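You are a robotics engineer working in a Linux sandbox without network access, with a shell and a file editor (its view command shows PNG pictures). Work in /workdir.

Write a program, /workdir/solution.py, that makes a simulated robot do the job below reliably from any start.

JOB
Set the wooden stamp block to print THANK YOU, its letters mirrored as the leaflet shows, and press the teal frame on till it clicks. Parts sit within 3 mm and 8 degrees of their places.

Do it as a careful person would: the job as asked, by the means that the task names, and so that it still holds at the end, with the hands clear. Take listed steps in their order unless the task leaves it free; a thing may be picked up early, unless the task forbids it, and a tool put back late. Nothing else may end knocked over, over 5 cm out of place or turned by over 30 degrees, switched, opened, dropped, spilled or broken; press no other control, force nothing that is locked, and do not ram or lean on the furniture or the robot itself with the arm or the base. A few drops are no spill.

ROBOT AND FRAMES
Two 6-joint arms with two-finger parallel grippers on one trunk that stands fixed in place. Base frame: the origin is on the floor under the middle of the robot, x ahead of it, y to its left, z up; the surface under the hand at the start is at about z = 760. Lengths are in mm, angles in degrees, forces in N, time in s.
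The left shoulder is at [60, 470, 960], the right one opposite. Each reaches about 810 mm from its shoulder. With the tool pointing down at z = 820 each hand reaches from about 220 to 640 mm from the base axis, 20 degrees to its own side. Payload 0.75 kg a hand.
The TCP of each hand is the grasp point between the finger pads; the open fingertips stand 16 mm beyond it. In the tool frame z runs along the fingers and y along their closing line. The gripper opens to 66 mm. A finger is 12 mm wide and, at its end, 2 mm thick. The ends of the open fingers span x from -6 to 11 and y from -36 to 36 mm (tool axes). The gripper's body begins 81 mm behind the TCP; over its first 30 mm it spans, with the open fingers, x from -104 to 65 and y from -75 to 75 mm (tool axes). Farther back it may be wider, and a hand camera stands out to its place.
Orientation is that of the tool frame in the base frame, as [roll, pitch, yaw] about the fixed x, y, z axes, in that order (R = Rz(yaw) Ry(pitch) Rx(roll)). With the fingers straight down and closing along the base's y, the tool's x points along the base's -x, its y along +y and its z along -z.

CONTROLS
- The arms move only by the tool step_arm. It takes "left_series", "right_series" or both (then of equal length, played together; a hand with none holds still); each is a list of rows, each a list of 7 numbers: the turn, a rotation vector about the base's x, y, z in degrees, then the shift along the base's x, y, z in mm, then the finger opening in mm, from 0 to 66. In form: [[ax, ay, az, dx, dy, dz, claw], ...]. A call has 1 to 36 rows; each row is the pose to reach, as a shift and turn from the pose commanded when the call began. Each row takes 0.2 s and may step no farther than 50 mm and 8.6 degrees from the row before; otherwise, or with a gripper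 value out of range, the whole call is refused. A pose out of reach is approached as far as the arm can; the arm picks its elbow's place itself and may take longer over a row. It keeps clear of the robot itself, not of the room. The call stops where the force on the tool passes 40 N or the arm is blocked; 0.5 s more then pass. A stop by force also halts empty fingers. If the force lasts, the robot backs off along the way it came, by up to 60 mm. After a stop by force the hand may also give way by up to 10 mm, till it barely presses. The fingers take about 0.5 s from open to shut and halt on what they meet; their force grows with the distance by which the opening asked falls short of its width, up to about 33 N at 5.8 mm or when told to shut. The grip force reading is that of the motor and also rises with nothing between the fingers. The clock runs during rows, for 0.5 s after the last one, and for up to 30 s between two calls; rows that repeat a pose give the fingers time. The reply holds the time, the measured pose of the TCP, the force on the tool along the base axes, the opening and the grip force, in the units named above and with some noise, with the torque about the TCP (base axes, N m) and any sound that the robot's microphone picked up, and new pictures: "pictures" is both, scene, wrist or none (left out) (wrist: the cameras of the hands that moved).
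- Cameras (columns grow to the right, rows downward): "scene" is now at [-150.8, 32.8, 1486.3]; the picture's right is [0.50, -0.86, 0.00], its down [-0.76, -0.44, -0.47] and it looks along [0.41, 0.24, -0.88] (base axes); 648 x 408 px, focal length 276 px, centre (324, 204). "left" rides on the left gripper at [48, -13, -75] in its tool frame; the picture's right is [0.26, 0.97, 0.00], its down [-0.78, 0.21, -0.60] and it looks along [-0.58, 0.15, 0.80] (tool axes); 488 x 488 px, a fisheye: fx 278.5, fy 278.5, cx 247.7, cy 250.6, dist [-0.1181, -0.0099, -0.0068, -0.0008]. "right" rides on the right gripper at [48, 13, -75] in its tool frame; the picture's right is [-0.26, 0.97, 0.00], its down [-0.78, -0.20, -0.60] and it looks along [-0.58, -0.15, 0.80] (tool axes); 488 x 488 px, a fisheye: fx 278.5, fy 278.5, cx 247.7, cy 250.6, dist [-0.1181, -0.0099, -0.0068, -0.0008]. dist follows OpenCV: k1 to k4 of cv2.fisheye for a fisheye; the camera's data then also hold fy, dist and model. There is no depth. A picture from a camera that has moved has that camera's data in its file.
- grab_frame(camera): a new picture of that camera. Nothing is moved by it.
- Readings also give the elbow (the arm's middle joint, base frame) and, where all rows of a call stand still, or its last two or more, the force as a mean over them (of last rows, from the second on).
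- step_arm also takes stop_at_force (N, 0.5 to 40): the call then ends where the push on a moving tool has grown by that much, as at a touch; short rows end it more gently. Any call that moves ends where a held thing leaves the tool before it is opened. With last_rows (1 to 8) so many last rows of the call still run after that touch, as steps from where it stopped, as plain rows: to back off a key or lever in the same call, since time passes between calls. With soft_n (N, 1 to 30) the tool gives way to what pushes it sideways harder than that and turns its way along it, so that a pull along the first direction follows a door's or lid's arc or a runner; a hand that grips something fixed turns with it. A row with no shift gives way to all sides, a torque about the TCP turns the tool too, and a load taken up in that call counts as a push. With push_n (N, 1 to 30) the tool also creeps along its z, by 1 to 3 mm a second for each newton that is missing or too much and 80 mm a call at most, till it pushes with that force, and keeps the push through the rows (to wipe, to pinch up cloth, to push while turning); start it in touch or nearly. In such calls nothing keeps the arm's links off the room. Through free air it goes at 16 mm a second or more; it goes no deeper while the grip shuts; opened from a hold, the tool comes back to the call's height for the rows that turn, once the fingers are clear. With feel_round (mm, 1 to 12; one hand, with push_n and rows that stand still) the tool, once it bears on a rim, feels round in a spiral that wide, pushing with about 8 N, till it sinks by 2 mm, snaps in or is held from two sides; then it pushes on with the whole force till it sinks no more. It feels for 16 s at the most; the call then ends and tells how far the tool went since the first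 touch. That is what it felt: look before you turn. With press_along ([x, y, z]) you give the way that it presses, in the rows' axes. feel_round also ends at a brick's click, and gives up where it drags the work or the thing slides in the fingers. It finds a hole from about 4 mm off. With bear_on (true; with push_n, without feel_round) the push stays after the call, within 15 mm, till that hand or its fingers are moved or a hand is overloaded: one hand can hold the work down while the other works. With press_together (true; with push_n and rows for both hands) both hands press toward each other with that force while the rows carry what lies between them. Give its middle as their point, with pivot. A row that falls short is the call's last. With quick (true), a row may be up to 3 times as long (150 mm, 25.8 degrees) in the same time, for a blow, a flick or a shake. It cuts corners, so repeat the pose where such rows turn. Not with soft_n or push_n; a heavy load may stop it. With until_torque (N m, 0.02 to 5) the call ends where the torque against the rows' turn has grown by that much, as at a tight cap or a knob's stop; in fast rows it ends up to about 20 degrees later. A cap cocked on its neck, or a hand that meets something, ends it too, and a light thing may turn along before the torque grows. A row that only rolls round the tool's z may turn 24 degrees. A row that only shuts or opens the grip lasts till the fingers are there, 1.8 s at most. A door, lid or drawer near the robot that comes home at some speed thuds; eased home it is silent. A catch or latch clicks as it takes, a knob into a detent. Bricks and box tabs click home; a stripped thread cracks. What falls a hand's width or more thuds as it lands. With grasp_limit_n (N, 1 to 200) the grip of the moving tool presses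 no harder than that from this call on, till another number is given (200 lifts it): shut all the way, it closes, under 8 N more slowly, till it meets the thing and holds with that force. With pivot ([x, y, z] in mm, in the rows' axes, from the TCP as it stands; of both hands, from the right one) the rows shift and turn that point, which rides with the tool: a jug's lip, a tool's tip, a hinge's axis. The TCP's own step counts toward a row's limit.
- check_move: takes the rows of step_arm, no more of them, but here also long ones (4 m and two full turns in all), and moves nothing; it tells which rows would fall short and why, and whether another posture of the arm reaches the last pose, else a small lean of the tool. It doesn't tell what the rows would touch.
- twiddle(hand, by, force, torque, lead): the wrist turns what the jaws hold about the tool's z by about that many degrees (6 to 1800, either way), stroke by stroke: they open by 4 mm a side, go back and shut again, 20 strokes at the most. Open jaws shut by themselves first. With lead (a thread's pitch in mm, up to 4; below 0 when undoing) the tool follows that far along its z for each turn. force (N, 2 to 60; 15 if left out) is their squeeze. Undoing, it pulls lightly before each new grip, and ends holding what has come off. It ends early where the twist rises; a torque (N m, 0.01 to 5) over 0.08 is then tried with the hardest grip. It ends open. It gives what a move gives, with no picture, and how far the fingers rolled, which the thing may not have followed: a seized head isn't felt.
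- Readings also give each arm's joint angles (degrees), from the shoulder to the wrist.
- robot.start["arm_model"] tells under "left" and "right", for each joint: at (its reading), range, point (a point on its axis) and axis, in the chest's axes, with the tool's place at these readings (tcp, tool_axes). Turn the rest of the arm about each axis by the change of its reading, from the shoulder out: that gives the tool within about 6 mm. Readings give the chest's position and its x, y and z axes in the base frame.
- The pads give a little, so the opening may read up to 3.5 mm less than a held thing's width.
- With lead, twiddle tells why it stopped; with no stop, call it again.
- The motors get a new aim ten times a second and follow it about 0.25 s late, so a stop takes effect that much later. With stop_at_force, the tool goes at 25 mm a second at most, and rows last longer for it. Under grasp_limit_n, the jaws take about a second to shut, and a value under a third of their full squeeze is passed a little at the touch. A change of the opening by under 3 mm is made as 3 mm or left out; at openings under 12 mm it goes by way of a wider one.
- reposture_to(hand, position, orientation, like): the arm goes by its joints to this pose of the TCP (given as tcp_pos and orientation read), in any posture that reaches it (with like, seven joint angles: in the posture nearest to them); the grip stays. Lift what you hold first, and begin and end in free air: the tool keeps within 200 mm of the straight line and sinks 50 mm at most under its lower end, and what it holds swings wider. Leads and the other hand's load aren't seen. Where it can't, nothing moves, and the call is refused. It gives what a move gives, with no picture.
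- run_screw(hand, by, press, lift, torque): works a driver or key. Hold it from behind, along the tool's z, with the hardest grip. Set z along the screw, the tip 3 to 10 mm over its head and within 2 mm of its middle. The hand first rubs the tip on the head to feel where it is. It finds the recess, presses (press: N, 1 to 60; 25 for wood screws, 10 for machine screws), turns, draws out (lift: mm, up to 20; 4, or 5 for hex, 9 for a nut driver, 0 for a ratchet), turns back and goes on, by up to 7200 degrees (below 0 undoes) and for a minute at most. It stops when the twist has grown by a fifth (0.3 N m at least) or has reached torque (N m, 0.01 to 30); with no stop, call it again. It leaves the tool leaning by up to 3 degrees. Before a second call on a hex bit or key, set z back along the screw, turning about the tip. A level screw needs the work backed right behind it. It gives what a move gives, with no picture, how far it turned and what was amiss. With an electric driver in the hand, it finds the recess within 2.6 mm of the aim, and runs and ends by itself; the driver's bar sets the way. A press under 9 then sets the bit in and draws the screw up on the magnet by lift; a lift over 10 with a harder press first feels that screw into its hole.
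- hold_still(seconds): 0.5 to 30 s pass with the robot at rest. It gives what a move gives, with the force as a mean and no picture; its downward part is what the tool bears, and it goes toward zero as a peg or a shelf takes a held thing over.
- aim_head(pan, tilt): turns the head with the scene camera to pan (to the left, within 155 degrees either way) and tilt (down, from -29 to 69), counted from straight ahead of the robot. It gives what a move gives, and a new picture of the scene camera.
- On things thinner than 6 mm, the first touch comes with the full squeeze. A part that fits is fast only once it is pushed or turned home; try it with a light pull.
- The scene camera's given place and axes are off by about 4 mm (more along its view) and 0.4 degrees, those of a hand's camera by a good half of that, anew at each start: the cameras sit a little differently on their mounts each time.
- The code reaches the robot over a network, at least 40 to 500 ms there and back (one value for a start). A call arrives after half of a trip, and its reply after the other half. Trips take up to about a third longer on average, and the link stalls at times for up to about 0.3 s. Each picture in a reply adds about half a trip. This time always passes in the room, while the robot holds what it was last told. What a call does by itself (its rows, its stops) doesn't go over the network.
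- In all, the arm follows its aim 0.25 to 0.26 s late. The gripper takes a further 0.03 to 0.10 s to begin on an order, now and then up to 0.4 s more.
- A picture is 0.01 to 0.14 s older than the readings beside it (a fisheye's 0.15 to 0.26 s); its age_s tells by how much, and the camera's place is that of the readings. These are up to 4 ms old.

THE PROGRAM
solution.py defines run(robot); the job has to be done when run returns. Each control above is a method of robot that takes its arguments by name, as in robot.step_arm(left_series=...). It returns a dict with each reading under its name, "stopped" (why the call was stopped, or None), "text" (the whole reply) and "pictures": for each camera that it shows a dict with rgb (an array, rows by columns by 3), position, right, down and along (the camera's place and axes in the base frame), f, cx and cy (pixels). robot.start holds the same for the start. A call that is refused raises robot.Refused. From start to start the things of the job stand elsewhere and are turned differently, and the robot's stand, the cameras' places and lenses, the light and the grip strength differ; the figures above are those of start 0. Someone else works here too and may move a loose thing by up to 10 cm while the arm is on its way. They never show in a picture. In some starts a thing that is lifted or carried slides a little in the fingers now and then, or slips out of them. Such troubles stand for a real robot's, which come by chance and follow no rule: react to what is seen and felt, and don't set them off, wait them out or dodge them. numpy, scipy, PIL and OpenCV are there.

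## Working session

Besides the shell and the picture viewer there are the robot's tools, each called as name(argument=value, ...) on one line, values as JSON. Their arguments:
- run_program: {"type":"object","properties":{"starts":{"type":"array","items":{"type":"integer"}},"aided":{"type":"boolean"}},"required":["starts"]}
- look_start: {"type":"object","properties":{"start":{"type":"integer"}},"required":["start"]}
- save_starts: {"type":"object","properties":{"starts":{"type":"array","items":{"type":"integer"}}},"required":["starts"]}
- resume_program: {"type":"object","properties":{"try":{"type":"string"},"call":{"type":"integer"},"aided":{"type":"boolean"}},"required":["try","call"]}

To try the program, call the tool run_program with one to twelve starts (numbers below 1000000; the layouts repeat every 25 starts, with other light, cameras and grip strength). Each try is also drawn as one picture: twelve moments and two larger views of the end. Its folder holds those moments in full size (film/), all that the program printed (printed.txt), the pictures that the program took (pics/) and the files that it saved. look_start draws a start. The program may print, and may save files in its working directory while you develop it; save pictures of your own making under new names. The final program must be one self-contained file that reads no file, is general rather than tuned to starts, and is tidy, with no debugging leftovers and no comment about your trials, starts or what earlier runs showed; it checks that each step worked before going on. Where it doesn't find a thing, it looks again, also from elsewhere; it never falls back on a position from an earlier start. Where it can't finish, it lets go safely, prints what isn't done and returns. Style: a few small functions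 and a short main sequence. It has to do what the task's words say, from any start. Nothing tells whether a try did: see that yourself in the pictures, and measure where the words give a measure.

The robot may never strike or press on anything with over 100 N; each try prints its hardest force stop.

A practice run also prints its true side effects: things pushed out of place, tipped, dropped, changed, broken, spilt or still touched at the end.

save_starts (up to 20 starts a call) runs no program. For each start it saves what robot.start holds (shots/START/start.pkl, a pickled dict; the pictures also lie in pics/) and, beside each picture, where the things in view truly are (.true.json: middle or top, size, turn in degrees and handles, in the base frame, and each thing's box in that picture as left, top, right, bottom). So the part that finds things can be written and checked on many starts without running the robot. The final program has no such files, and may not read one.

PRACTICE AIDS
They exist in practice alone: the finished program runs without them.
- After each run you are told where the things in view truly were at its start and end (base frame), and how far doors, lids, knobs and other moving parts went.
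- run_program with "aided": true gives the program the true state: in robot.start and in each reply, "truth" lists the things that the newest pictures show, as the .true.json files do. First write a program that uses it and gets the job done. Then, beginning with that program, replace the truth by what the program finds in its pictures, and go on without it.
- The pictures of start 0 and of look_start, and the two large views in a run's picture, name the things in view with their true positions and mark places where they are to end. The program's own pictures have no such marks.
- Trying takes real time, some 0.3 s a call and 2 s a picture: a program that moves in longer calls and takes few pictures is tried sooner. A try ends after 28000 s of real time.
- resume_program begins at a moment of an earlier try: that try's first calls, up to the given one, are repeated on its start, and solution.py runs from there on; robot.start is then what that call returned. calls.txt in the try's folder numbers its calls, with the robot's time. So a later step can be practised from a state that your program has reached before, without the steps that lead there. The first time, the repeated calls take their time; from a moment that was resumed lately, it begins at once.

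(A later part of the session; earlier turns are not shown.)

```bash
cd /workdir; cat src/e_hand.py src/f_find.py
```

```text
# ---------------------------------------------------------------- the hands

class Trouble(Exception):
    """A step did not work."""


JOINTS = [0, 1, 3, 4, 5, 6]
DOWN = pose(turn=(0, 180, 0))
TIP = np.array([3.8, 0, 16])
SLACK = np.array([0.03, 0.05, 0.08, 0.2, 0.12, 0.2])


class Hand:
    """One arm: its kinematics, its friction, its camera.

    A joint trails its command by a lag that depends on the way it turns. The
    lags are learnt on the way and added to every command.
    """

    def __init__(self, robot, side):
        start, model = robot.start, robot.start["arm_model"][side]
        chest = pose_of_axes(start["chest position"], start["chest axes"])
        self.robot, self.side = robot, side
        self.zero, self.limits = np.array(model["at"])[JOINTS], np.array(model["range"])[JOINTS]
        self.pivots = put(chest, model["point"])[JOINTS]
        self.axes = unit(np.array(model["axis"])[JOINTS] @ chest[:3, :3].T)
        self.tool = chest @ pose_of_axes(model["tcp"], model["tool_axes"])
        self.skew = np.eye(3)
        self.claw = 66.0
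        self.read(start)
        upright = flat(*self.pose[:3, 3], yaw_of(self.pose @ DOWN)) @ DOWN
        self.command = self.solve(upright if tilt_of(self.pose @ DOWN) < 2 else self.pose, self.joints)
        self.lag = np.array([[-1], [1]]) * [0.16, 1.1, 0.25, 0.12, 0.2, 0.12]
        view = View(start["pictures"][side])
        fingers, share = fit(view, self.pose, finger_edges(self.opening), (2.5, 2.5, 2.5, 0.1, 0.1, 0.1))
        self.mount = inv(fingers if share > 0.45 else self.pose) @ view.camera

    def chain(self, joints):
        """The tool's pose and its change per degree of each joint."""
        T, axes, pivots = np.eye(4), [], []
        for axis, pivot, angle in zip(self.axes, self.pivots, joints - self.zero):
            axes.append(T[:3, :3] @ axis)
            pivots.append(put(T, pivot))
            link = pose(turn=axis * angle)
            link[:3, 3] = pivot - link[:3, :3] @ pivot
            T = T @ link
        T = T @ self.tool
        return T, np.vstack([np.radians(np.cross(axes, T[:3, 3] - pivots)).T, np.transpose(axes)])

    def solve(self, target, joints):
        joints = np.array(joints, float)
        for _ in range(30):
            T, jacobian = self.chain(joints)
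            step = np.linalg.lstsq(jacobian, np.r_[target[:3, 3] - T[:3, 3], turn_of(target @ inv(T))], rcond=None)[0]
            joints += step * min(1, 20 / (abs(step).max() + 1e-9))
            if abs(step).max() < 1e-3:
                return joints
        return None

    def joints_for(self, target):
        """The joint angles for a pose, or None where it is out of easy reach."""
        target = target.copy()
        target[:3, :3] = self.skew.T @ target[:3, :3]
        joints = self.solve(target, self.joints)
        if joints is None:
            return None
        joints[5] = wrap(joints[5])
        inside = (joints > self.limits[:, 0] + 4) & (joints < self.limits[:, 1] - 4)
        return joints if inside.all() else None

    def read(self, reply):
        side = self.side
        self.pose = pose(reply[side + "_tcp_pos"])
        self.pose[:3, :3] = Rotation.from_euler("xyz", reply[side + "_orientation"], degrees=True).as_matrix()
        joints = np.array(reply[side + "_joint angles"])[JOINTS]
        finer = self.solve(self.pose, joints)
        self.joints = joints if finer is None else finer
        self.pose[:3, :3] = self.skew @ self.pose[:3, :3]
        self.opening, self.force = reply[side + "_opening"], reply[side + "_wrist_force"][2]
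        self.reply = reply

    def play(self, commands):
        """Send joint commands as rows; a stop leaves the command where the arm is."""
        for first in range(0, len(commands), 36):
            start = self.chain(self.command)[0]
            poses = [self.chain(q)[0] for q in commands[first:first + 36]]
            rows = [[*map(float, turn_of(T @ inv(start))), *map(float, T[:3, 3] - start[:3, 3]), float(self.claw)]
                    for T in poses]
            self.read(self.robot.step_arm(**{self.side + "_series": rows}))
            self.command = commands[first:first + 36][-1].copy()
            if self.reply["stopped"] or "out of reach" in self.reply["text"]:
                self.command = self.joints + self.lag.mean(0)
                raise Trouble(f"the {self.side} arm was stopped: {self.reply['stopped'] or 'out of reach'}")

    def follow(self, path, learn):
        """Lead the joints along a path, each command ahead by its joint's lag."""
        way, turned, commands = np.zeros(6), self.joints, []
        lag = self.command - self.joints
        for joints in path:
            moved = (abs(joints - turned) > SLACK) | ((joints - turned) * way > 0)
            way, turned = np.where(moved, np.sign(joints - turned), way), np.where(moved, joints, turned)
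            lag = np.where(way > 0, self.lag[1], np.where(way < 0, self.lag[0], lag))
            commands.append(joints + lag)
        self.play(commands + commands[-1:])
        if learn:
            side = (way > 0).astype(int)
            change = (self.command - self.joints - self.lag[side, range(6)]) * abs(way)
            self.lag[side, range(6)] += 0.5 * change
            self.lag[1 - side, range(6)] += np.array([0.4, 0.2, 0.5, 0.5, 0.5, 0.5]) * change

    def move(self, *targets, speed=22, learn=True):
        """Go in straight lines through these poses."""
        path, joints, start = [], self.joints, self.pose[:3, 3]
        for target in targets:
            goal = self.joints_for(target)
            if goal is None:
                raise Trouble(f"a place is out of the {self.side} arm's reach")
            shift, turn = target[:3, 3] - start, goal - joints
            rows = math.ceil(1.3 * max(norm(shift) / speed, abs(turn[[0, 3, 4, 5]]).sum() / 5, 0.1))
            for share in np.arange(1, rows) / rows:
                share -= 0.3 * math.sin(2 * math.pi * share) / (2 * math.pi)
                guess = joints + turn * share
                T = self.chain(guess)[0]
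                T[:3, 3] = start + shift * share
                between = self.solve(T, guess)
                path.append(guess if between is None else between)
            path.append(goal)
            joints, start = goal, target[:3, 3]
        self.follow(path, learn)

    def settle(self, target, near, speed=22):
        """Move, and correct till the fingertips read within near of their place."""
        for _ in range(4):
            self.move(target, speed=speed)
            if norm((put(target, TIP) - put(self.pose, TIP)) * (1, 1, 0.6)) < near:
                return

    def touch_down(self, farthest):
        """Lower the tool in short steps till something holds it up."""
        for _ in range(math.ceil(farthest / 4)):
            height = self.pose[2, 3]
            self.move(pose(-4 * UP) @ self.pose, speed=2, learn=False)
            if self.pose[2, 3] > height - 1.5:
                return

    def grip(self, opening):
        self.claw = opening
        self.play([self.command] * 4)

    def look(self):
        view = View(self.robot.grab_frame(camera=self.side)["pictures"][self.side])
        view.camera = self.pose @ self.mount
        return view

    def parts(self):
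        return [put(self.pose, part) for part in hand_parts(self.opening)]

    def level(self, lying, trust=1.0):
        """Correct the read lean of the tool by a thing that lies flat; gives the thing's new pose."""
        centre = self.pose[:3, 3]
        turn = pose(centre, np.degrees(np.cross(lying[:3, 2], UP)) * trust) @ pose(-centre)
        self.skew, self.pose = turn[:3, :3] @ self.skew, turn @ self.pose
        return turn @ lying


# ---------------------------------------------------------------- finding things

def is_wood(r, g, b):
    return (r > 1.55 * b + 6) & (r > 1.15 * g) & (g > 1.12 * b)


def is_teal(r, g, b):
    return (g > 1.3 * r + 5) & (b > 0.9 * g) & (b < 1.3 * g)


def is_green(r, g, b):
    return (g > 1.15 * r + 2) & (b < 1.02 * g) & (g < 130)


def redness(colours):
    return colours @ (1, -1.6, 0.6) / (colours[..., 0] + 30)


def slabs(view, centre, half, test, size):
    """Likely poses of a rectangle of one colour at the height of centre, the best first."""
    colours, seen, places = view.plan(centre, half, 3)
    votes = np.float32(np.where(test(*colours.transpose(2, 0, 1)), 1, -1) * seen)
    reach = int(norm(size) / 6) + 8
    x, y = np.mgrid[-reach:reach + 1, -reach:reach + 1][::-1] * 3.0
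    scores, yaws = [], np.arange(0, 180, 5)
    for cos, sin in zip(np.cos(np.radians(yaws)), np.sin(np.radians(yaws))):
        outside = np.maximum(abs(x * cos + y * sin) - size[0] / 2, abs(y * cos - x * sin) - size[1] / 2)
        inside, ring = outside < 0, (outside > 0) & (outside < 20)
        kernel = np.float32(inside / inside.sum() - 0.5 * ring / ring.sum())
        scores.append(cv2.filter2D(votes, -1, kernel, borderType=cv2.BORDER_CONSTANT))
    score, found = np.max(scores, 0), []
    while score.max() > 0.45 and len(found) < 3:
        at = np.unravel_index(score.argmax(), score.shape)
        found.append(flat(*places[at], yaws[np.argmax(np.array(scores)[:, at[0], at[1]])]))
        score[norm(places - places[at], axis=2) < 50] = 0
    return found


def centred(patches):
    patches = np.reshape(patches, (len(patches), -1))
    return unit(patches - patches.mean(1, keepdims=True))


def glyph_patch(parts, yaw):
    image = np.zeros((115, 115), np.float32)
    polygons = [put(flat(0, 0, 0, yaw), [(x, y, 0) for x, y in part])[:, :2] for part in parts]
    cv2.fillPoly(image, [np.int32((p * 5 + 57).round()) for p in polygons], 1)
    return cv2.GaussianBlur(image, (0, 0), 3)[2::5, 2::5]


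GLYPH_YAWS = np.arange(0, 360, 10)
GLYPH_PATCHES = centred([glyph_patch(parts, yaw) for parts in GLYPHS.values() for yaw in GLYPH_YAWS])


def read_glyph(view, spot):
    """For each letter, how well it matches the red mark at spot, and its pose if it is that letter."""
    grid = np.dstack([*np.meshgrid(*[np.arange(-11, 12.0)] * 2), np.zeros((23, 23))])
    trials = [(spot + (x, y, 0), scale) for x in np.linspace(-2.4, 2.4, 7) for y in np.linspace(-2.4, 2.4, 7)
              for scale in (0.88, 1, 1.13)]
    uv = view.pixels(np.vstack([place + grid * scale for place, scale in trials]))
    patches = np.maximum(redness(view.sample(view.rgb, uv)), 0).reshape(len(trials), -1)
    match = (centred(patches) @ GLYPH_PATCHES.T).reshape(len(trials), len(GLYPHS), -1)
    readings = {}
    for name, scores in zip(GLYPHS, match.transpose(1, 0, 2)):
        trial, yaw = np.unravel_index(scores.argmax(), scores.shape)
        readings[name] = scores.max(), flat(*trials[trial][0] - LETTER_HEIGHT * UP, GLYPH_YAWS[yaw])
    return readings


def red_marks(view, centre, half):
    """Middles of the red marks of about a glyph's size, taken to lie at the height of centre."""
    colours, seen, places = view.plan(centre, half, 1)
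    red = cv2.GaussianBlur(np.float32(redness(colours)), (0, 0), 0.8) * seen
    count, labels, stats, _ = cv2.connectedComponentsWithStats(
        cv2.morphologyEx(np.uint8(red > 0.17), cv2.MORPH_CLOSE, np.ones((3, 3))))
    marks = []
    for label in range(1, count):
        if stats[label, 4] >= 12 and stats[label, 2:4].max() < 28:
            points = np.float32(places[labels == label][:, :2])
            marks.append(np.r_[cv2.minEnclosingCircle(points)[0], centre[2]])
    return marks
```

```bash
cd /workdir; cat src/g_job.py; cat dev/build.sh dev/log.py dev/lib.py dev/show.py
```

```text
# ---------------------------------------------------------------- the job

# The pockets in the leaflet's order, in the block's frame.
POCKETS = {"T": (42, 26.5), "H": (21, 26.5), "A": (0, 26.5), "N": (-21, 26.5), "K": (-42, 26.5),
           "Y": (21, -26.5), "O": (0, -26.5), "U": (-21, -26.5)}
SYMMETRY = {"H": 180, "N": 180, "O": 90}
LETTER_BOX = box(9, 9, 0, LETTER_HEIGHT)
PARKING = {"left": (330, 290, 890), "right": (330, -290, 890)}


class Bench:
    """The two hands, and where the things were last seen."""

    def __init__(self, robot):
        self.robot = robot
        self.left, self.right = Hand(robot, "left"), Hand(robot, "right")
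        self.block = None
        self.letters, self.seated = {}, []
        self.tray_yaw = None

    def seat(self, name):
        return self.block @ pose((*POCKETS[name], -POCKET_DEPTH))


def raised(T, height):
    return pose(height * UP) @ T


def nearest_turn(T, yaw, period):
    """T turned by a multiple of period, to come nearest to yaw."""
    return T @ flat(0, 0, 0, round(wrap(yaw - yaw_of(T)) / period) * period)


def grip_on(height, turn=0, lean=0):
    """The tool's pose on a thing, with the fingertips this high over its origin."""
    return flat(0, 0, height, turn) @ pose(turn=(0, lean, 0)) @ DOWN @ pose(-TIP)


def travel(hand, target):
    """Go to a pose by way of a height that clears all things."""
    height = max(TABLE + 75, target[2, 3])
    if norm(target[:2, 3] - hand.pose[:2, 3]) > 15 and hand.pose[2, 3] < TABLE + 70:
        hand.move(raised(hand.pose, TABLE + 75 - hand.pose[2, 3]))
    hand.settle(target, 4)


def park(hand):
    spot = PARKING[hand.side]
    if norm(hand.pose[:3, 3] - spot) > 30:
        travel(hand, flat(*spot, np.clip(yaw_of(hand.pose @ DOWN), -100, 100)) @ DOWN)


def sight_letter(bench, hand, name, around, half):
    """Look for a standing letter near a place; note its pose."""
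    view = hand.look().behind(hand.parts())
    best = None
    for mark in red_marks(view, around, half):
        readings = read_glyph(view, mark)
        score, guess = readings[name]
        if score > 0.72 and score == max(s for s, _ in readings.values()) and (best is None or score > best[0]):
            best = score, guess
    if best is None:
        return None
    guesses = [best[1] @ flat(0, 0, 0, yaw) for yaw in (range(0, 180, 15) if name == "O" else [0])]
    letter, share = max((fit(view, g, LETTERS[name], (2, 2, 4, 2.5, 2.5, 4)) for g in guesses), key=lambda f: f[1])
    if name in SYMMETRY:
        letter = nearest_turn(letter, yaw_of(bench.letters[name]) if name in bench.letters else bench.tray_yaw,
                              SYMMETRY[name])
    elif bench.tray_yaw is None:
        bench.tray_yaw = yaw_of(letter)
    note("letter", name=name, score=best[0], share=share, T=letter)
    if share > 0.55 and norm(letter[:3, 3] - view.camera[:3, 3]) < 170:
        letter = hand.level(letter, 0.5)
    bench.letters[name] = flat(*put(letter, (0, 0, 16)) - 16 * UP, yaw_of(letter))
    return bench.letters[name]


def easy(hand, T):
    """Whether the hand gets to a pose and 45 mm over it with room to spare."""
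    joints = [hand.joints_for(raised(T, height)) for height in (0, 45)]
    return all(q is not None and q[1] < 61 and q[2] > 38 and abs(q[5]) < 160 for q in joints)


def pick(bench, hand, name, grip):
    """Take a standing letter; gives its pose in the tool's frame."""
    travel(hand, raised(bench.letters[name] @ grip, 42))
    hand.grip(34)
    for height, near in ((18, 2.5), (0, 1.5)):
        letter = sight_letter(bench, hand, name, put(bench.letters[name], (0, 0, 24)), 30)
        if letter is None:
            raise Trouble(f"{name} is not where it was")
        hand.settle(raised(letter @ grip, height), near, speed=8)
    hand.grip(0)
    held = inv(hand.pose) @ letter
    hand.move(raised(hand.pose, 42), speed=12)
    if not 11 < hand.opening < 17:
        raise Trouble(f"{name} is not in the fingers")
    return held


def ferry(bench, name):
    """Bring a letter to where the left hand reaches it upright."""
    letter = bench.letters[name]
    hand, grip = next((hand, grip_on(10, turn, lean * side)) for lean in (0, 6, 12, 18, 24, 30)
                      for hand in (bench.right, bench.left) for turn in (0, 90, -90, 180) for side in (1, -1)
                      if easy(hand, letter @ grip_on(10, turn, lean * side)))
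    park(bench.left if hand is bench.right else bench.right)
    held = pick(bench, hand, name, grip)
    spots = [flat(315, -10, TABLE, yaw_of(letter) + turn) for turn in (0, 45, -45, 90, -90, 135, -135, 180)]
    spot = next(s for s in spots if easy(hand, s @ inv(held)) and easy(bench.left, s @ LEFT_GRIP))
    hand.move(raised(spot @ inv(held), 44))
    hand.settle(raised(spot @ inv(held), 7), 3, speed=12)
    hand.touch_down(20)
    hand.grip(34)
    bench.letters[name] = flat(*(hand.pose @ held)[:2, 3], TABLE, yaw_of(spot))
    hand.move(raised(hand.pose, 50))


LEFT_GRIP = grip_on(13.5)


def sight_block(bench, view, spread):
    view = view.behind([put(bench.seat(name), box(10, 10, 5, 24)) for name in bench.seated], 1)
    block, share = fit(view, bench.block, BLOCK, spread)
    if share < 0.55:
        for guess in slabs(view, bench.block[:3, 3] - 4 * UP, 220, is_wood, (118, 88)):
            guess = nearest_turn(raised(guess, 4), yaw_of(bench.block), 180)
            block, share = max((block, share), fit(view, guess, BLOCK, (5, 5, 5, 2.5, 2.5, 3)), key=lambda f: f[1])
    note("block", share=share, T=block)
    if share < 0.45:
        raise Trouble("the block is not where it was")
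    bench.block = bench.left.level(block)


def sight_both(bench, name, held, spread):
    hand = bench.left
    view = hand.look()
    letter, share = fit(view.behind(hand.parts()[::2], 0), hand.pose @ held, HELD_LETTERS[name], (1.5, 1, 1.5, 1.5, 2.5, 1.5))
    note("held", name=name, share=share, T=letter)
    held = inv(hand.pose) @ letter
    sight_block(bench, view.behind(hand.parts() + [put(letter, LETTER_BOX)]), spread)
    note("rel", name=name, T=inv(bench.seat(name)) @ hand.pose @ held, held=held)
    return held


def insert(bench, name, held):
    hand = bench.left
    corner = np.array([1, -np.sign(POCKETS[name][1])])

    def over(offset, height, tilt=TILT):
        place = pose((*corner * offset, POCKET_DEPTH + height), (-corner[1] * tilt, corner[0] * tilt, 0))
        return bench.seat(name) @ place @ inv(held)

    travel(hand, over(0, 34))
    held = sight_both(bench, name, held, (4, 4, 4, 2, 2, 2))
    hand.settle(over(-OFFSET, 22), 2, speed=8)
    for attempt in range(5):
        hand.settle(over(-OFFSET, 11), 2, speed=5)
        held = sight_both(bench, name, held, (1, 1, 1, 0.7, 0.7, 0.7))
        hand.settle(over(-OFFSET, 4.5), 1.0, speed=3)
        note("start", T=inv(bench.seat(name)) @ hand.pose @ held)
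        hand.move(over(-OFFSET, -1.5), over(OFFSET * 0.7, -3), over(OFFSET * 0.7, -6), speed=1.3, learn=False)
        note("end", T=inv(bench.seat(name)) @ hand.pose @ held, force=hand.force)
        held = sight_both(bench, name, held, (1.5, 1.5, 1, 0.7, 0.7, 1.5))
        if (inv(bench.seat(name)) @ hand.pose @ held)[2, 3] < 3.2:
            break
    hand.grip(22)
    hand.move(raised(hand.pose, 30), speed=8)
    view = hand.look().behind(hand.parts())
    bench.seated.append(name)
    sight_block(bench, view, (2, 2, 2, 1, 1, 1))
    letter, share = fit(view, bench.seat(name), np.array(BODY + RELIEF[name]), (1.5, 1.5, 2, 2, 2, 3))
    note("rel", name=name, T=inv(bench.seat(name)) @ letter, share=share)


TILT, OFFSET = 4, 1.8


def set_letter(bench, name):
    if name not in bench.letters:
        park(bench.left)
        travel(bench.right, flat(*bench.tray[:2, 3] + (-10, -25), 905) @ DOWN)
        bench.right.grip(66)
        sight_letter(bench, bench.right, name, bench.tray[:3, 3] + 22 * UP, 140)
    if not easy(bench.left, bench.letters[name] @ LEFT_GRIP):
        ferry(bench, name)
    park(bench.right)
    insert(bench, name, pick(bench, bench.left, name, LEFT_GRIP))


def run(robot):
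    bench = Bench(robot)
    scene = View(robot.start["pictures"]["scene"])
    bench.tray = slabs(scene, np.array([450, -50, 766]), 300, is_green, (220, 130))[0]
    bench.block = nearest_turn(raised(slabs(scene, np.array([450, 150, 778]), 300, is_wood, (118, 88))[0], 6), -45, 180)
    park(bench.right)
    travel(bench.left, flat(*bench.block[:2, 3] + (-10, 10), 900, yaw_of(bench.block)) @ DOWN)
    sight_block(bench, bench.left.look().behind(bench.left.parts()), (8, 8, 5, 3, 3, 3))
    for name in POCKETS:
        set_letter(bench, name)
#!/bin/bash
cd /workdir; cat src/[a-z]_*.py dev/log.py "$@" > solution.py; python3 -m py_compile solution.py

# ---- development logging
import pickle, time, traceback
LOG = []; CALLS = [0]
def note(kind, **data):
    LOG.append(dict(kind=kind, call=CALLS[0], **{k: (v.copy() if isinstance(v, np.ndarray) else v) for k, v in data.items()}))
class Spy:
    def __init__(s, robot): s._r = robot; s.start = robot.start; s.Refused = robot.Refused
    def __getattr__(s, k):
        def call(**kw):
            CALLS[0] += 1; rep = getattr(s._r, k)(**kw)
            extra = [l for l in rep['text'].split('\n') if not l.startswith(('clock', 'left', 'right', 'chest', 'head'))] if k != 'grab_frame' else []
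            note('call', name=k, extra=extra, truth=rep.get('truth'), rep={a: b for a, b in rep.items() if a not in ('pictures', 'text', 'truth')})
            return rep
        return call
_look = Hand.look
def look(self):
    v = _look(self); note('look', side=self.side, pose=self.pose, mount=self.mount, opening=self.opening); return v
Hand.look = look
_follow = Hand.follow
def follow(self, path, learn):
    q0 = self.joints.copy(); _follow(self, path, learn)
    note('follow', side=self.side, q0=q0, goal=path[-1], c=self.command, q=self.joints, n=len(path), lag=self.lag, learn=learn, miss=put(self.chain(self.joints)[0],TIP)-put(self.chain(path[-1])[0],TIP))
Hand.follow = follow
_run = run
def run(robot):
    try: _run(Spy(robot))
    except Exception: print(traceback.format_exc()[-700:])
    finally: pickle.dump(LOG, open('log.pkl', 'wb')); print('cpu', round(time.process_time()))
import glob,pickle,json,sys,os,time
for _f in sorted(glob.glob('/workdir/src/[a-z]_*.py')): exec(compile(open(_f).read(),_f,'exec'))
from scipy.optimize import least_squares
np.set_printoptions(precision=2, suppress=True, linewidth=170)
def wr(f,im): cv2.imwrite(f,np.ascontiguousarray(np.clip(im,0,255).astype(np.uint8)[:,:,::-1]))
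def loadpic(path):
    d=json.load(open(path.replace('.png','.json'))); d={k:(np.array(v) if isinstance(v,list) else v) for k,v in d.items()}
    d['rgb']=cv2.imread(path)[:,:,::-1].copy(); return d
def draw(view,items,box=None,s=2,gamma=1.0):
    x0,y0,x1,y1=box or (0,0,view.rgb.shape[1],view.rgb.shape[0])
    im=255*(view.rgb/255)**gamma; im[...,2]+=view.hidden*40
    M=np.array([[s,0,(-x0+.5)*s-.5],[0,s,(-y0+.5)*s-.5]],float)
    im=np.clip(cv2.warpAffine(im,M,((x1-x0)*s,(y1-y0)*s),flags=cv2.INTER_CUBIC),0,255).astype(np.uint8)
    for T,E in items:
        uv=seen_outline(view,T,E)[0]
        for u in uv@M[:,:2].T+M[:,2]: cv2.circle(im,(int(u[0]*16),int(u[1]*16)),16,(0,255,0),-1,cv2.LINE_AA,4)
    return im
def sheet(ims,nc,f='/tmp/a.png'):
    ims=list(ims); h=max(i.shape[0] for i in ims); w=max(i.shape[1] for i in ims)
    ims=[cv2.copyMakeBorder(np.ascontiguousarray(i),0,h-i.shape[0],0,w-i.shape[1],0) for i in ims]
    while len(ims)%nc: ims.append(ims[0]*0)
    wr(f,np.vstack([np.hstack(ims[i:i+nc]) for i in range(0,len(ims),nc)]))
def six(T): return np.r_[T[:3,3],turn_of(T)]
def label(im,t):
    im=np.ascontiguousarray(im); cv2.putText(im,t,(3,14),0,0.5,(0,0,0),3); cv2.putText(im,t,(3,14),0,0.5,(255,255,0),1); return im
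def truth(st):
    T={}
    for f in ('scene','left','right'): T.update({t['name']:t for t in json.load(open(f'/workdir/shots/{st}/pics/000_{f}.true.json'))['things']})
    return T
class Fake:
    def __init__(s,st): s.start=pickle.load(open(f'/workdir/shots/{st}/start.pkl','rb'))
def handview(pic,T,mount,op):
    v=View(pic); v.camera=T@mount
    for part in hand_parts(op): v.hidden=np.maximum(v.hidden,v.outline_mask(put(T,part),3))
    return v
import sys; sys.path.insert(0,'/workdir/dev')
from lib import *
np.set_printoptions(precision=1, suppress=True, linewidth=200,formatter={'float':lambda x:f'{x:5.1f}'})
def loadlog(run): return pickle.load(open(glob.glob(f'/workdir/runs/{run}')[0]+'/log.pkl','rb'))
def views(run):
    L=loadlog(run); out=[]
    for e in L:
        if e['kind']=='look':
            f=glob.glob(f"/workdir/runs/{run}/pics/{e['call']:03d}_{e['side']}.png")
            e['file']=f[0] if f else None; e['fits']=[]; out.append(e)
        elif out and 'T' in e: out[-1]['fits'].append(e)
    return out
def getview(e):
    v=View(loadpic(e['file'])); v.camera=e['pose']@e['mount']; return v
if __name__=='__main__':
    kinds=sys.argv[2].split(','); lo,hi=(int(sys.argv[3]),int(sys.argv[4])) if len(sys.argv)>3 else (0,1e9)
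    for e in loadlog(sys.argv[1]):
        if not lo<=e['call']<=hi: continue
        k=e['kind']
        if k=='call':
            if e['extra'] and 'extra' in kinds: print(e['call'],e['extra'])
            continue
        if k not in kinds: continue
        if k=='follow': print(e['call'],e['side'],e['n'],'miss',e['miss'],'dq',e['goal']-e['q0']); continue
        print(e['call'],k,' '.join(f'{a}={six(b) if np.shape(b)==(4,4) and a!="held" else six(DOWN@b) if a=="held" else round(b,2) if isinstance(b,float) else b}' for a,b in e.items() if a not in('kind','call')))
```

View /workdir/start0/pics/000_left.png

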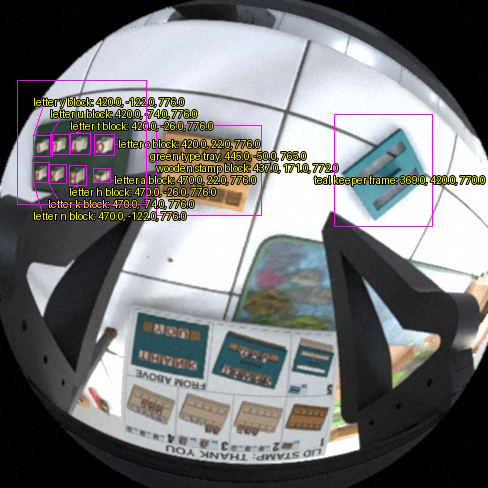

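```bash
cd /workdir; ls runs runs/011_start1 runs/011_start1/pics; cat dev/x2.py; python3 dev/show.py 011_start1 letter,block,rel,start,end,extra | head -60; cat shots/0/pics/000_left.true.json | head -60
```

```text
runs:
002_start1
004_start0
005_start1
005_start4
006_start0
006_start6
007_start0
007_start6
008_start0
008_start1
009_start0
009_start1
010_start0
010_start1
011_start0
011_start1
012_start17
012_start23

runs/011_start1:
calls.txt
film
film.png
log.pkl
pics
printed.txt
solution.py

runs/011_start1/pics:
000_left.json
000_left.png
000_right.json
000_right.png
000_scene.json
000_scene.png
004_left.json
004_left.png
011_right.json
011_right.png
016_right.json
016_right.png
019_right.json
019_right.png
043_left.json
043_left.png
047_left.json
047_left.png
059_left.json
059_left.png
062_left.json
062_left.png
068_left.json
068_left.png
071_left.json
071_left.png
079_right.json
079_right.png
083_right.json
083_right.png
def _run(robot):
    np.set_printoptions(precision=2, suppress=True, linewidth=170)
    h=Hand(robot,'left'); T=flat(450,160,860,-40)@DOWN; P=np.array([3,0,28.])
    rad=unit(np.array([390,-310,0.])); B=np.array([rad,np.cross(UP,rad),UP])
    at=lambda: B@(put(h.pose,P)-put(T,P))
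    h.settle(raised(T,10),2); h.move(T,speed=3)
    def stats(n,f,k=12):
        E=[]
        for i in range(k): f(); E.append(np.r_[at(),h.joints[[0,1,2,3,4]]])
        E=np.array(E)[1:]; print(n,'mean',E[:,:3].mean(0),'sd',E.std(0),'step',np.diff(E[:,:3],axis=0).std(0))
    stats('hold',lambda:h.read(robot.hold_still(seconds=0.7)),8)
    stats('zero',lambda:h.play([h.command]*2),8)
    q=h.joints_for(T); c=h.command.copy(); up=h.joints_for(raised(T,10))-q; print(up,c-q)
    flip=np.array([0,-2.4,0,0,0,0])
    def cyc(u,fs): return lambda:h.play([c+u+flip]*2+[c+u*f for f in fs])
    stats('vert10 slow',cyc(up,[1,.8,.6,.45,.3,.2,.1,0,0]))
    stats('vert10 fast',cyc(up,[1,.5,0,0]))
    W=np.array([0.5,-1.2,-1.2,0.6,1.8,0.6])
    stats('all slow',cyc(W,[1,.8,.6,.45,.3,.2,.1,0,0]))
    stats('all fast',cyc(W,[1,.5,0,0]))
    stats('all step',cyc(W,[1,1,0,0]))
    S=np.array([0,-1.,0,0,0,0])
    stats('shoulder',cyc(S,[1,.66,.33,0,0]))
    def ramp(j,st):
        def f(): h.play([h.command+np.eye(6)[j]*st]*2)
        return f
    stats('ramp sh',ramp(1,.15)); h.move(raised(T,10)); h.move(T,speed=3)
    stats('ramp wr',ramp(4,.15)); stats('ramp base',ramp(0,.06))
3 block share=0.77 T=[400.4 117.6 781.0   2.2   0.2 -10.5]
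9 letter name=T score=0.96 share=0.79 T=[419.8 -73.5 767.3   1.8   0.3 -87.4]
12 letter name=T score=0.96 share=0.88 T=[421.2 -70.4 763.1   2.0  -1.2 -87.0]
14 letter name=T score=0.94 share=0.86 T=[419.6 -71.2 762.5   1.5  -0.5 -87.3]
32 letter name=T score=0.96 share=0.75 T=[324.2 -14.6 757.9   1.5  -0.2 -92.4]
35 letter name=T score=0.95 share=0.73 T=[323.1 -14.9 757.9   1.3  -0.5 -92.2]
44 block share=0.75 T=[397.5 113.7 782.5   0.4   0.4 -10.2]
44 rel name=T T=[  4.0  -0.1  41.4   3.1   4.2  -0.8] held=[ -2.2   0.1 -26.9  -0.5   1.0  -0.6]
47 block share=0.73 T=[398.0 113.0 783.0  -0.2  -0.5 -10.3]
47 rel name=T T=[ -2.7   2.7  15.7   5.0   3.5   1.0] held=[ -2.3   0.3 -26.3   0.2   0.1  -0.0]
49 start T=[ -1.4   2.4  11.1   4.0   3.9   0.3]
50 end T=[  0.2  -0.5  -0.2   4.1   4.2  -0.3] force=9.0
51 block share=0.7 T=[397.3 113.4 783.0  -0.0   0.1 -10.6]
51 rel name=T T=[  0.6  -0.7   0.2   3.6   3.5   0.8] held=[ -2.1   0.0 -26.2  -0.4  -0.4   0.8]
54 block share=0.76 T=[396.9 113.2 782.1   0.1   0.3 -10.4]
54 rel name=T T=[  0.2  -0.1  -0.9   0.0   1.0  -0.1] share=0.66
60 letter name=H score=0.97 share=0.79 T=[467.0 -72.8 764.4   1.0  -1.8 -87.5]
{"time_s": 0.0, "things": [{"name": "wooden stamp block", "centre": [437.0, 171.0, 772.0], "size": [118.0, 88.0, 24.0], "yaw": -90.0, "tilt": 0, "foot_top_z": [760.0, 784.0], "box": [156, 125, 261, 215]}, {"name": "letter a block", "centre": [470.0, 22.0, 776.0], "size": [18.0, 18.0, 24.0], "yaw": -90.0, "tilt": 0, "foot_top_z": [764.0, 788.0], "box": [93, 168, 110, 182]}, {"name": "letter h block", "centre": [470.0, -26.0, 776.0], "size": [18.0, 18.0, 24.0], "yaw": -90.0, "tilt": 0, "foot_top_z": [764.0, 788.0], "box": [69, 165, 86, 185]}, {"name": "letter k block", "centre": [470.0, -74.0, 776.0], "size": [18.0, 18.0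, 24.0], "yaw": -90.0, "tilt": 0, "foot_top_z": [764.0, 788.0], "box": [48, 164, 66, 183]}, {"name": "letter n block", "centre": [470.0, -122.0, 776.0], "size": [18.0, 18.0, 24.0], "yaw": -90.0, "tilt": 0, "foot_top_z": [764.0, 788.0], "box": [33, 162, 49, 182]}, {"name": "letter o block", "centre": [420.0, 22.0, 776.0], "size": [18.0, 18.0, 24.0], "yaw": -90.0, "tilt": 0, "foot_top_z": [764.0, 788.0], "box": [94, 134, 114, 155]}, {"name": "letter t block", "centre": [420.0, -26.0, 776.0], "size": [18.0, 18.0, 24.0], "yaw": -90.0, "tilt": 0, "foot_top_z": [764.0, 788.0], "box": [70, 133, 90, 154]}, {"name": "letter u block", "centre": [420.0, -74.0, 776.0], "size": [18.0, 18.0, 24.0], "yaw": -90.0, "tilt": 0, "foot_top_z": [764.0, 788.0], "box": [50, 134, 69, 154]}, {"name": "letter y block", "centre": [420.0, -122.0, 776.0], "size": [18.0, 18.0, 24.0], "yaw": -90.0, "tilt": 0, "foot_top_z": [764.0, 788.0], "box": [33, 135, 52, 156]}, {"name": "teal keeper frame", "centre": [369.0, 420.0, 770.0], "size": [125.0, 95.0, 21.0], "yaw": 148.0, "tilt": 0, "foot_top_z": [760.0, 781.0], "box": [334, 114, 432, 226]}, {"name": "green type tray", "centre": [445.0, -50.0, 765.0], "size": [220.0, 130.0, 10.0], "yaw": -90.0, "tilt": 0, "foot_top_z": [760.0, 770.0], "box": [17, 80, 146, 204]}, {"name": "scalloped lunch box front wall", "centre": [363.0, -452.0, 913.0], "handles": [[364.0, -463.0, 938.0]], "moves": "turns", "axis": [1.0, 0.04, 0.0], "pivot": [363.0, -437.0, 880.0], "now": 71.9, "shut_open": [0.0, 90.0]}, {"name": "scalloped lunch box left front flap", "centre": [457.0, -479.0, 900.0], "moves": "turns", "axis": [-0.02, 0.41, -0.91], "pivot": [450.0, -449.0, 913.0], "now": 82.5, "shut_open": [0.0, 90.0]}, {"name": "scalloped lunch box right front flap", "centre": [272.0,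 -487.0, 899.0], "moves": "turns", "axis": [0.02, -0.41, 0.91], "pivot": [276.0, -456.0, 913.0], "now": 82.6, "shut_open": [0.0, 90.0]}, {"name": "rubber stamp", "centre": [605.0, -395.0, 799.0], "size": [62.0, 32.0, 78.0], "yaw": -82.0, "tilt": 0, "foot_top_z": [760.0, 838.0], "handles": [[605.0, -395.0, 821.0]]}, {"name": "scalloped lunch box", "centre": [365.0, -503.0, 820.0], "size": [177.0, 177.0, 1.0], "yaw": -178.0, "tilt": 42, "foot_top_z": [760.0, 880.0]}]}
```

```bash
cd /workdir; cat /tmp/m.py /tmp/z.py; python3 -c "
import cv2,numpy as np
a=cv2.imread('runs/011_start1/pics/062_left.png');b=cv2.imread('runs/011_start1/pics/068_left.png');c=cv2.imread('runs/011_start1/pics/071_left.png')
cv2.imwrite('/tmp/a.png',np.hstack([a,b,c]))"; ls runs/004_start0/pics runs/009_start1/pics; cat runs/011_start1/calls.txt | head -20
```

```text
import sys,cv2,numpy as np
out=sys.argv[1]; nc=int(sys.argv[2]); ims=[cv2.imread(f) for f in sys.argv[3:]]
h=max(i.shape[0] for i in ims); w=max(i.shape[1] for i in ims)
ims=[cv2.copyMakeBorder(i,0,h-i.shape[0],0,w-i.shape[1],0) for i in ims]
while len(ims)%nc: ims.append(ims[0]*0)
cv2.imwrite(out,np.vstack([np.hstack(ims[i:i+nc]) for i in range(0,len(ims),nc)]))
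import sys,cv2,numpy as np
out=sys.argv[1]; nc=int(sys.argv[2]); x0,y0,x1,y1,s=map(int,sys.argv[3].split(','))
ims=[cv2.resize(cv2.imread(f)[y0:y1,x0:x1],None,fx=s,fy=s,interpolation=cv2.INTER_CUBIC) for f in sys.argv[4:]]
while len(ims)%nc: ims.append(ims[0]*0)
cv2.imwrite(out,np.vstack([np.hstack(ims[i:i+nc]) for i in range(0,len(ims),nc)]))
runs/004_start0/pics:
000_left.json
000_left.png
000_right.json
000_right.png
000_scene.json
000_scene.png
003_left.json
003_left.png
007_left.json
007_left.png
010_left.json
010_left.png
015_left.json
015_left.png
019_left.json
019_left.png
022_left.json
022_left.png
026_left.json
026_left.png
030_left.json
030_left.png
032_left.json
032_left.png
034_left.json
034_left.png
037_left.json
037_left.png
042_right.json
042_right.png
045_right.json
045_right.png
049_right.json
049_right.png
053_right.json
053_right.png
056_right.json
056_right.png
057_scene.json
057_scene.png

runs/009_start1/pics:
000_left.json
000_left.png
000_right.json
000_right.png
000_scene.json
000_scene.png
004_right.json
004_right.png
006_right.json
006_right.png
009_right.json
009_right.png
012_right.json
012_right.png
014_right.json
014_right.png
017_right.json
017_right.png
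020_right.json
020_right.png
024_right.json
024_right.png
029_right.json
029_right.png
032_right.json
032_right.png
034_right.json
034_right.png
037_right.json
037_right.png
048_right.json
048_right.png
050_right.json
050_right.png
055_right.json
055_right.png
057_right.json
057_right.png
060_right.json
060_right.png
062_right.json
062_right.png
064_left.json
064_left.png
067_left.json
067_left.png
069_left.json
069_left.png
072_left.json
072_left.png
075_left.json
075_left.png
079_left.json
079_left.png
084_left.json
084_left.png
086_left.json
086_left.png
089_left.json
089_left.png
092_left.json
092_left.png
096_left.json
096_left.png
099_left.json
099_left.png
103_left.json
103_left.png
107_left.json
107_left.png
110_left.json
110_left.png
1 3.7 s step_arm
2 6.5 s step_arm
3 7.0 s grab_frame
4 10.5 s step_arm
5 14.3 s step_arm
6 15.7 s step_arm
7 17.0 s step_arm
8 18.8 s step_arm
9 19.3 s grab_frame
10 26.3 s step_arm
11 28.3 s step_arm
12 28.8 s grab_frame
13 31.5 s step_arm
14 32.0 s grab_frame
15 34.3 s step_arm
16 36.3 s step_arm
17 38.6 s step_arm
18 41.4 s step_arm
19 43.4 s step_arm
20 45.2 s step_arm
```

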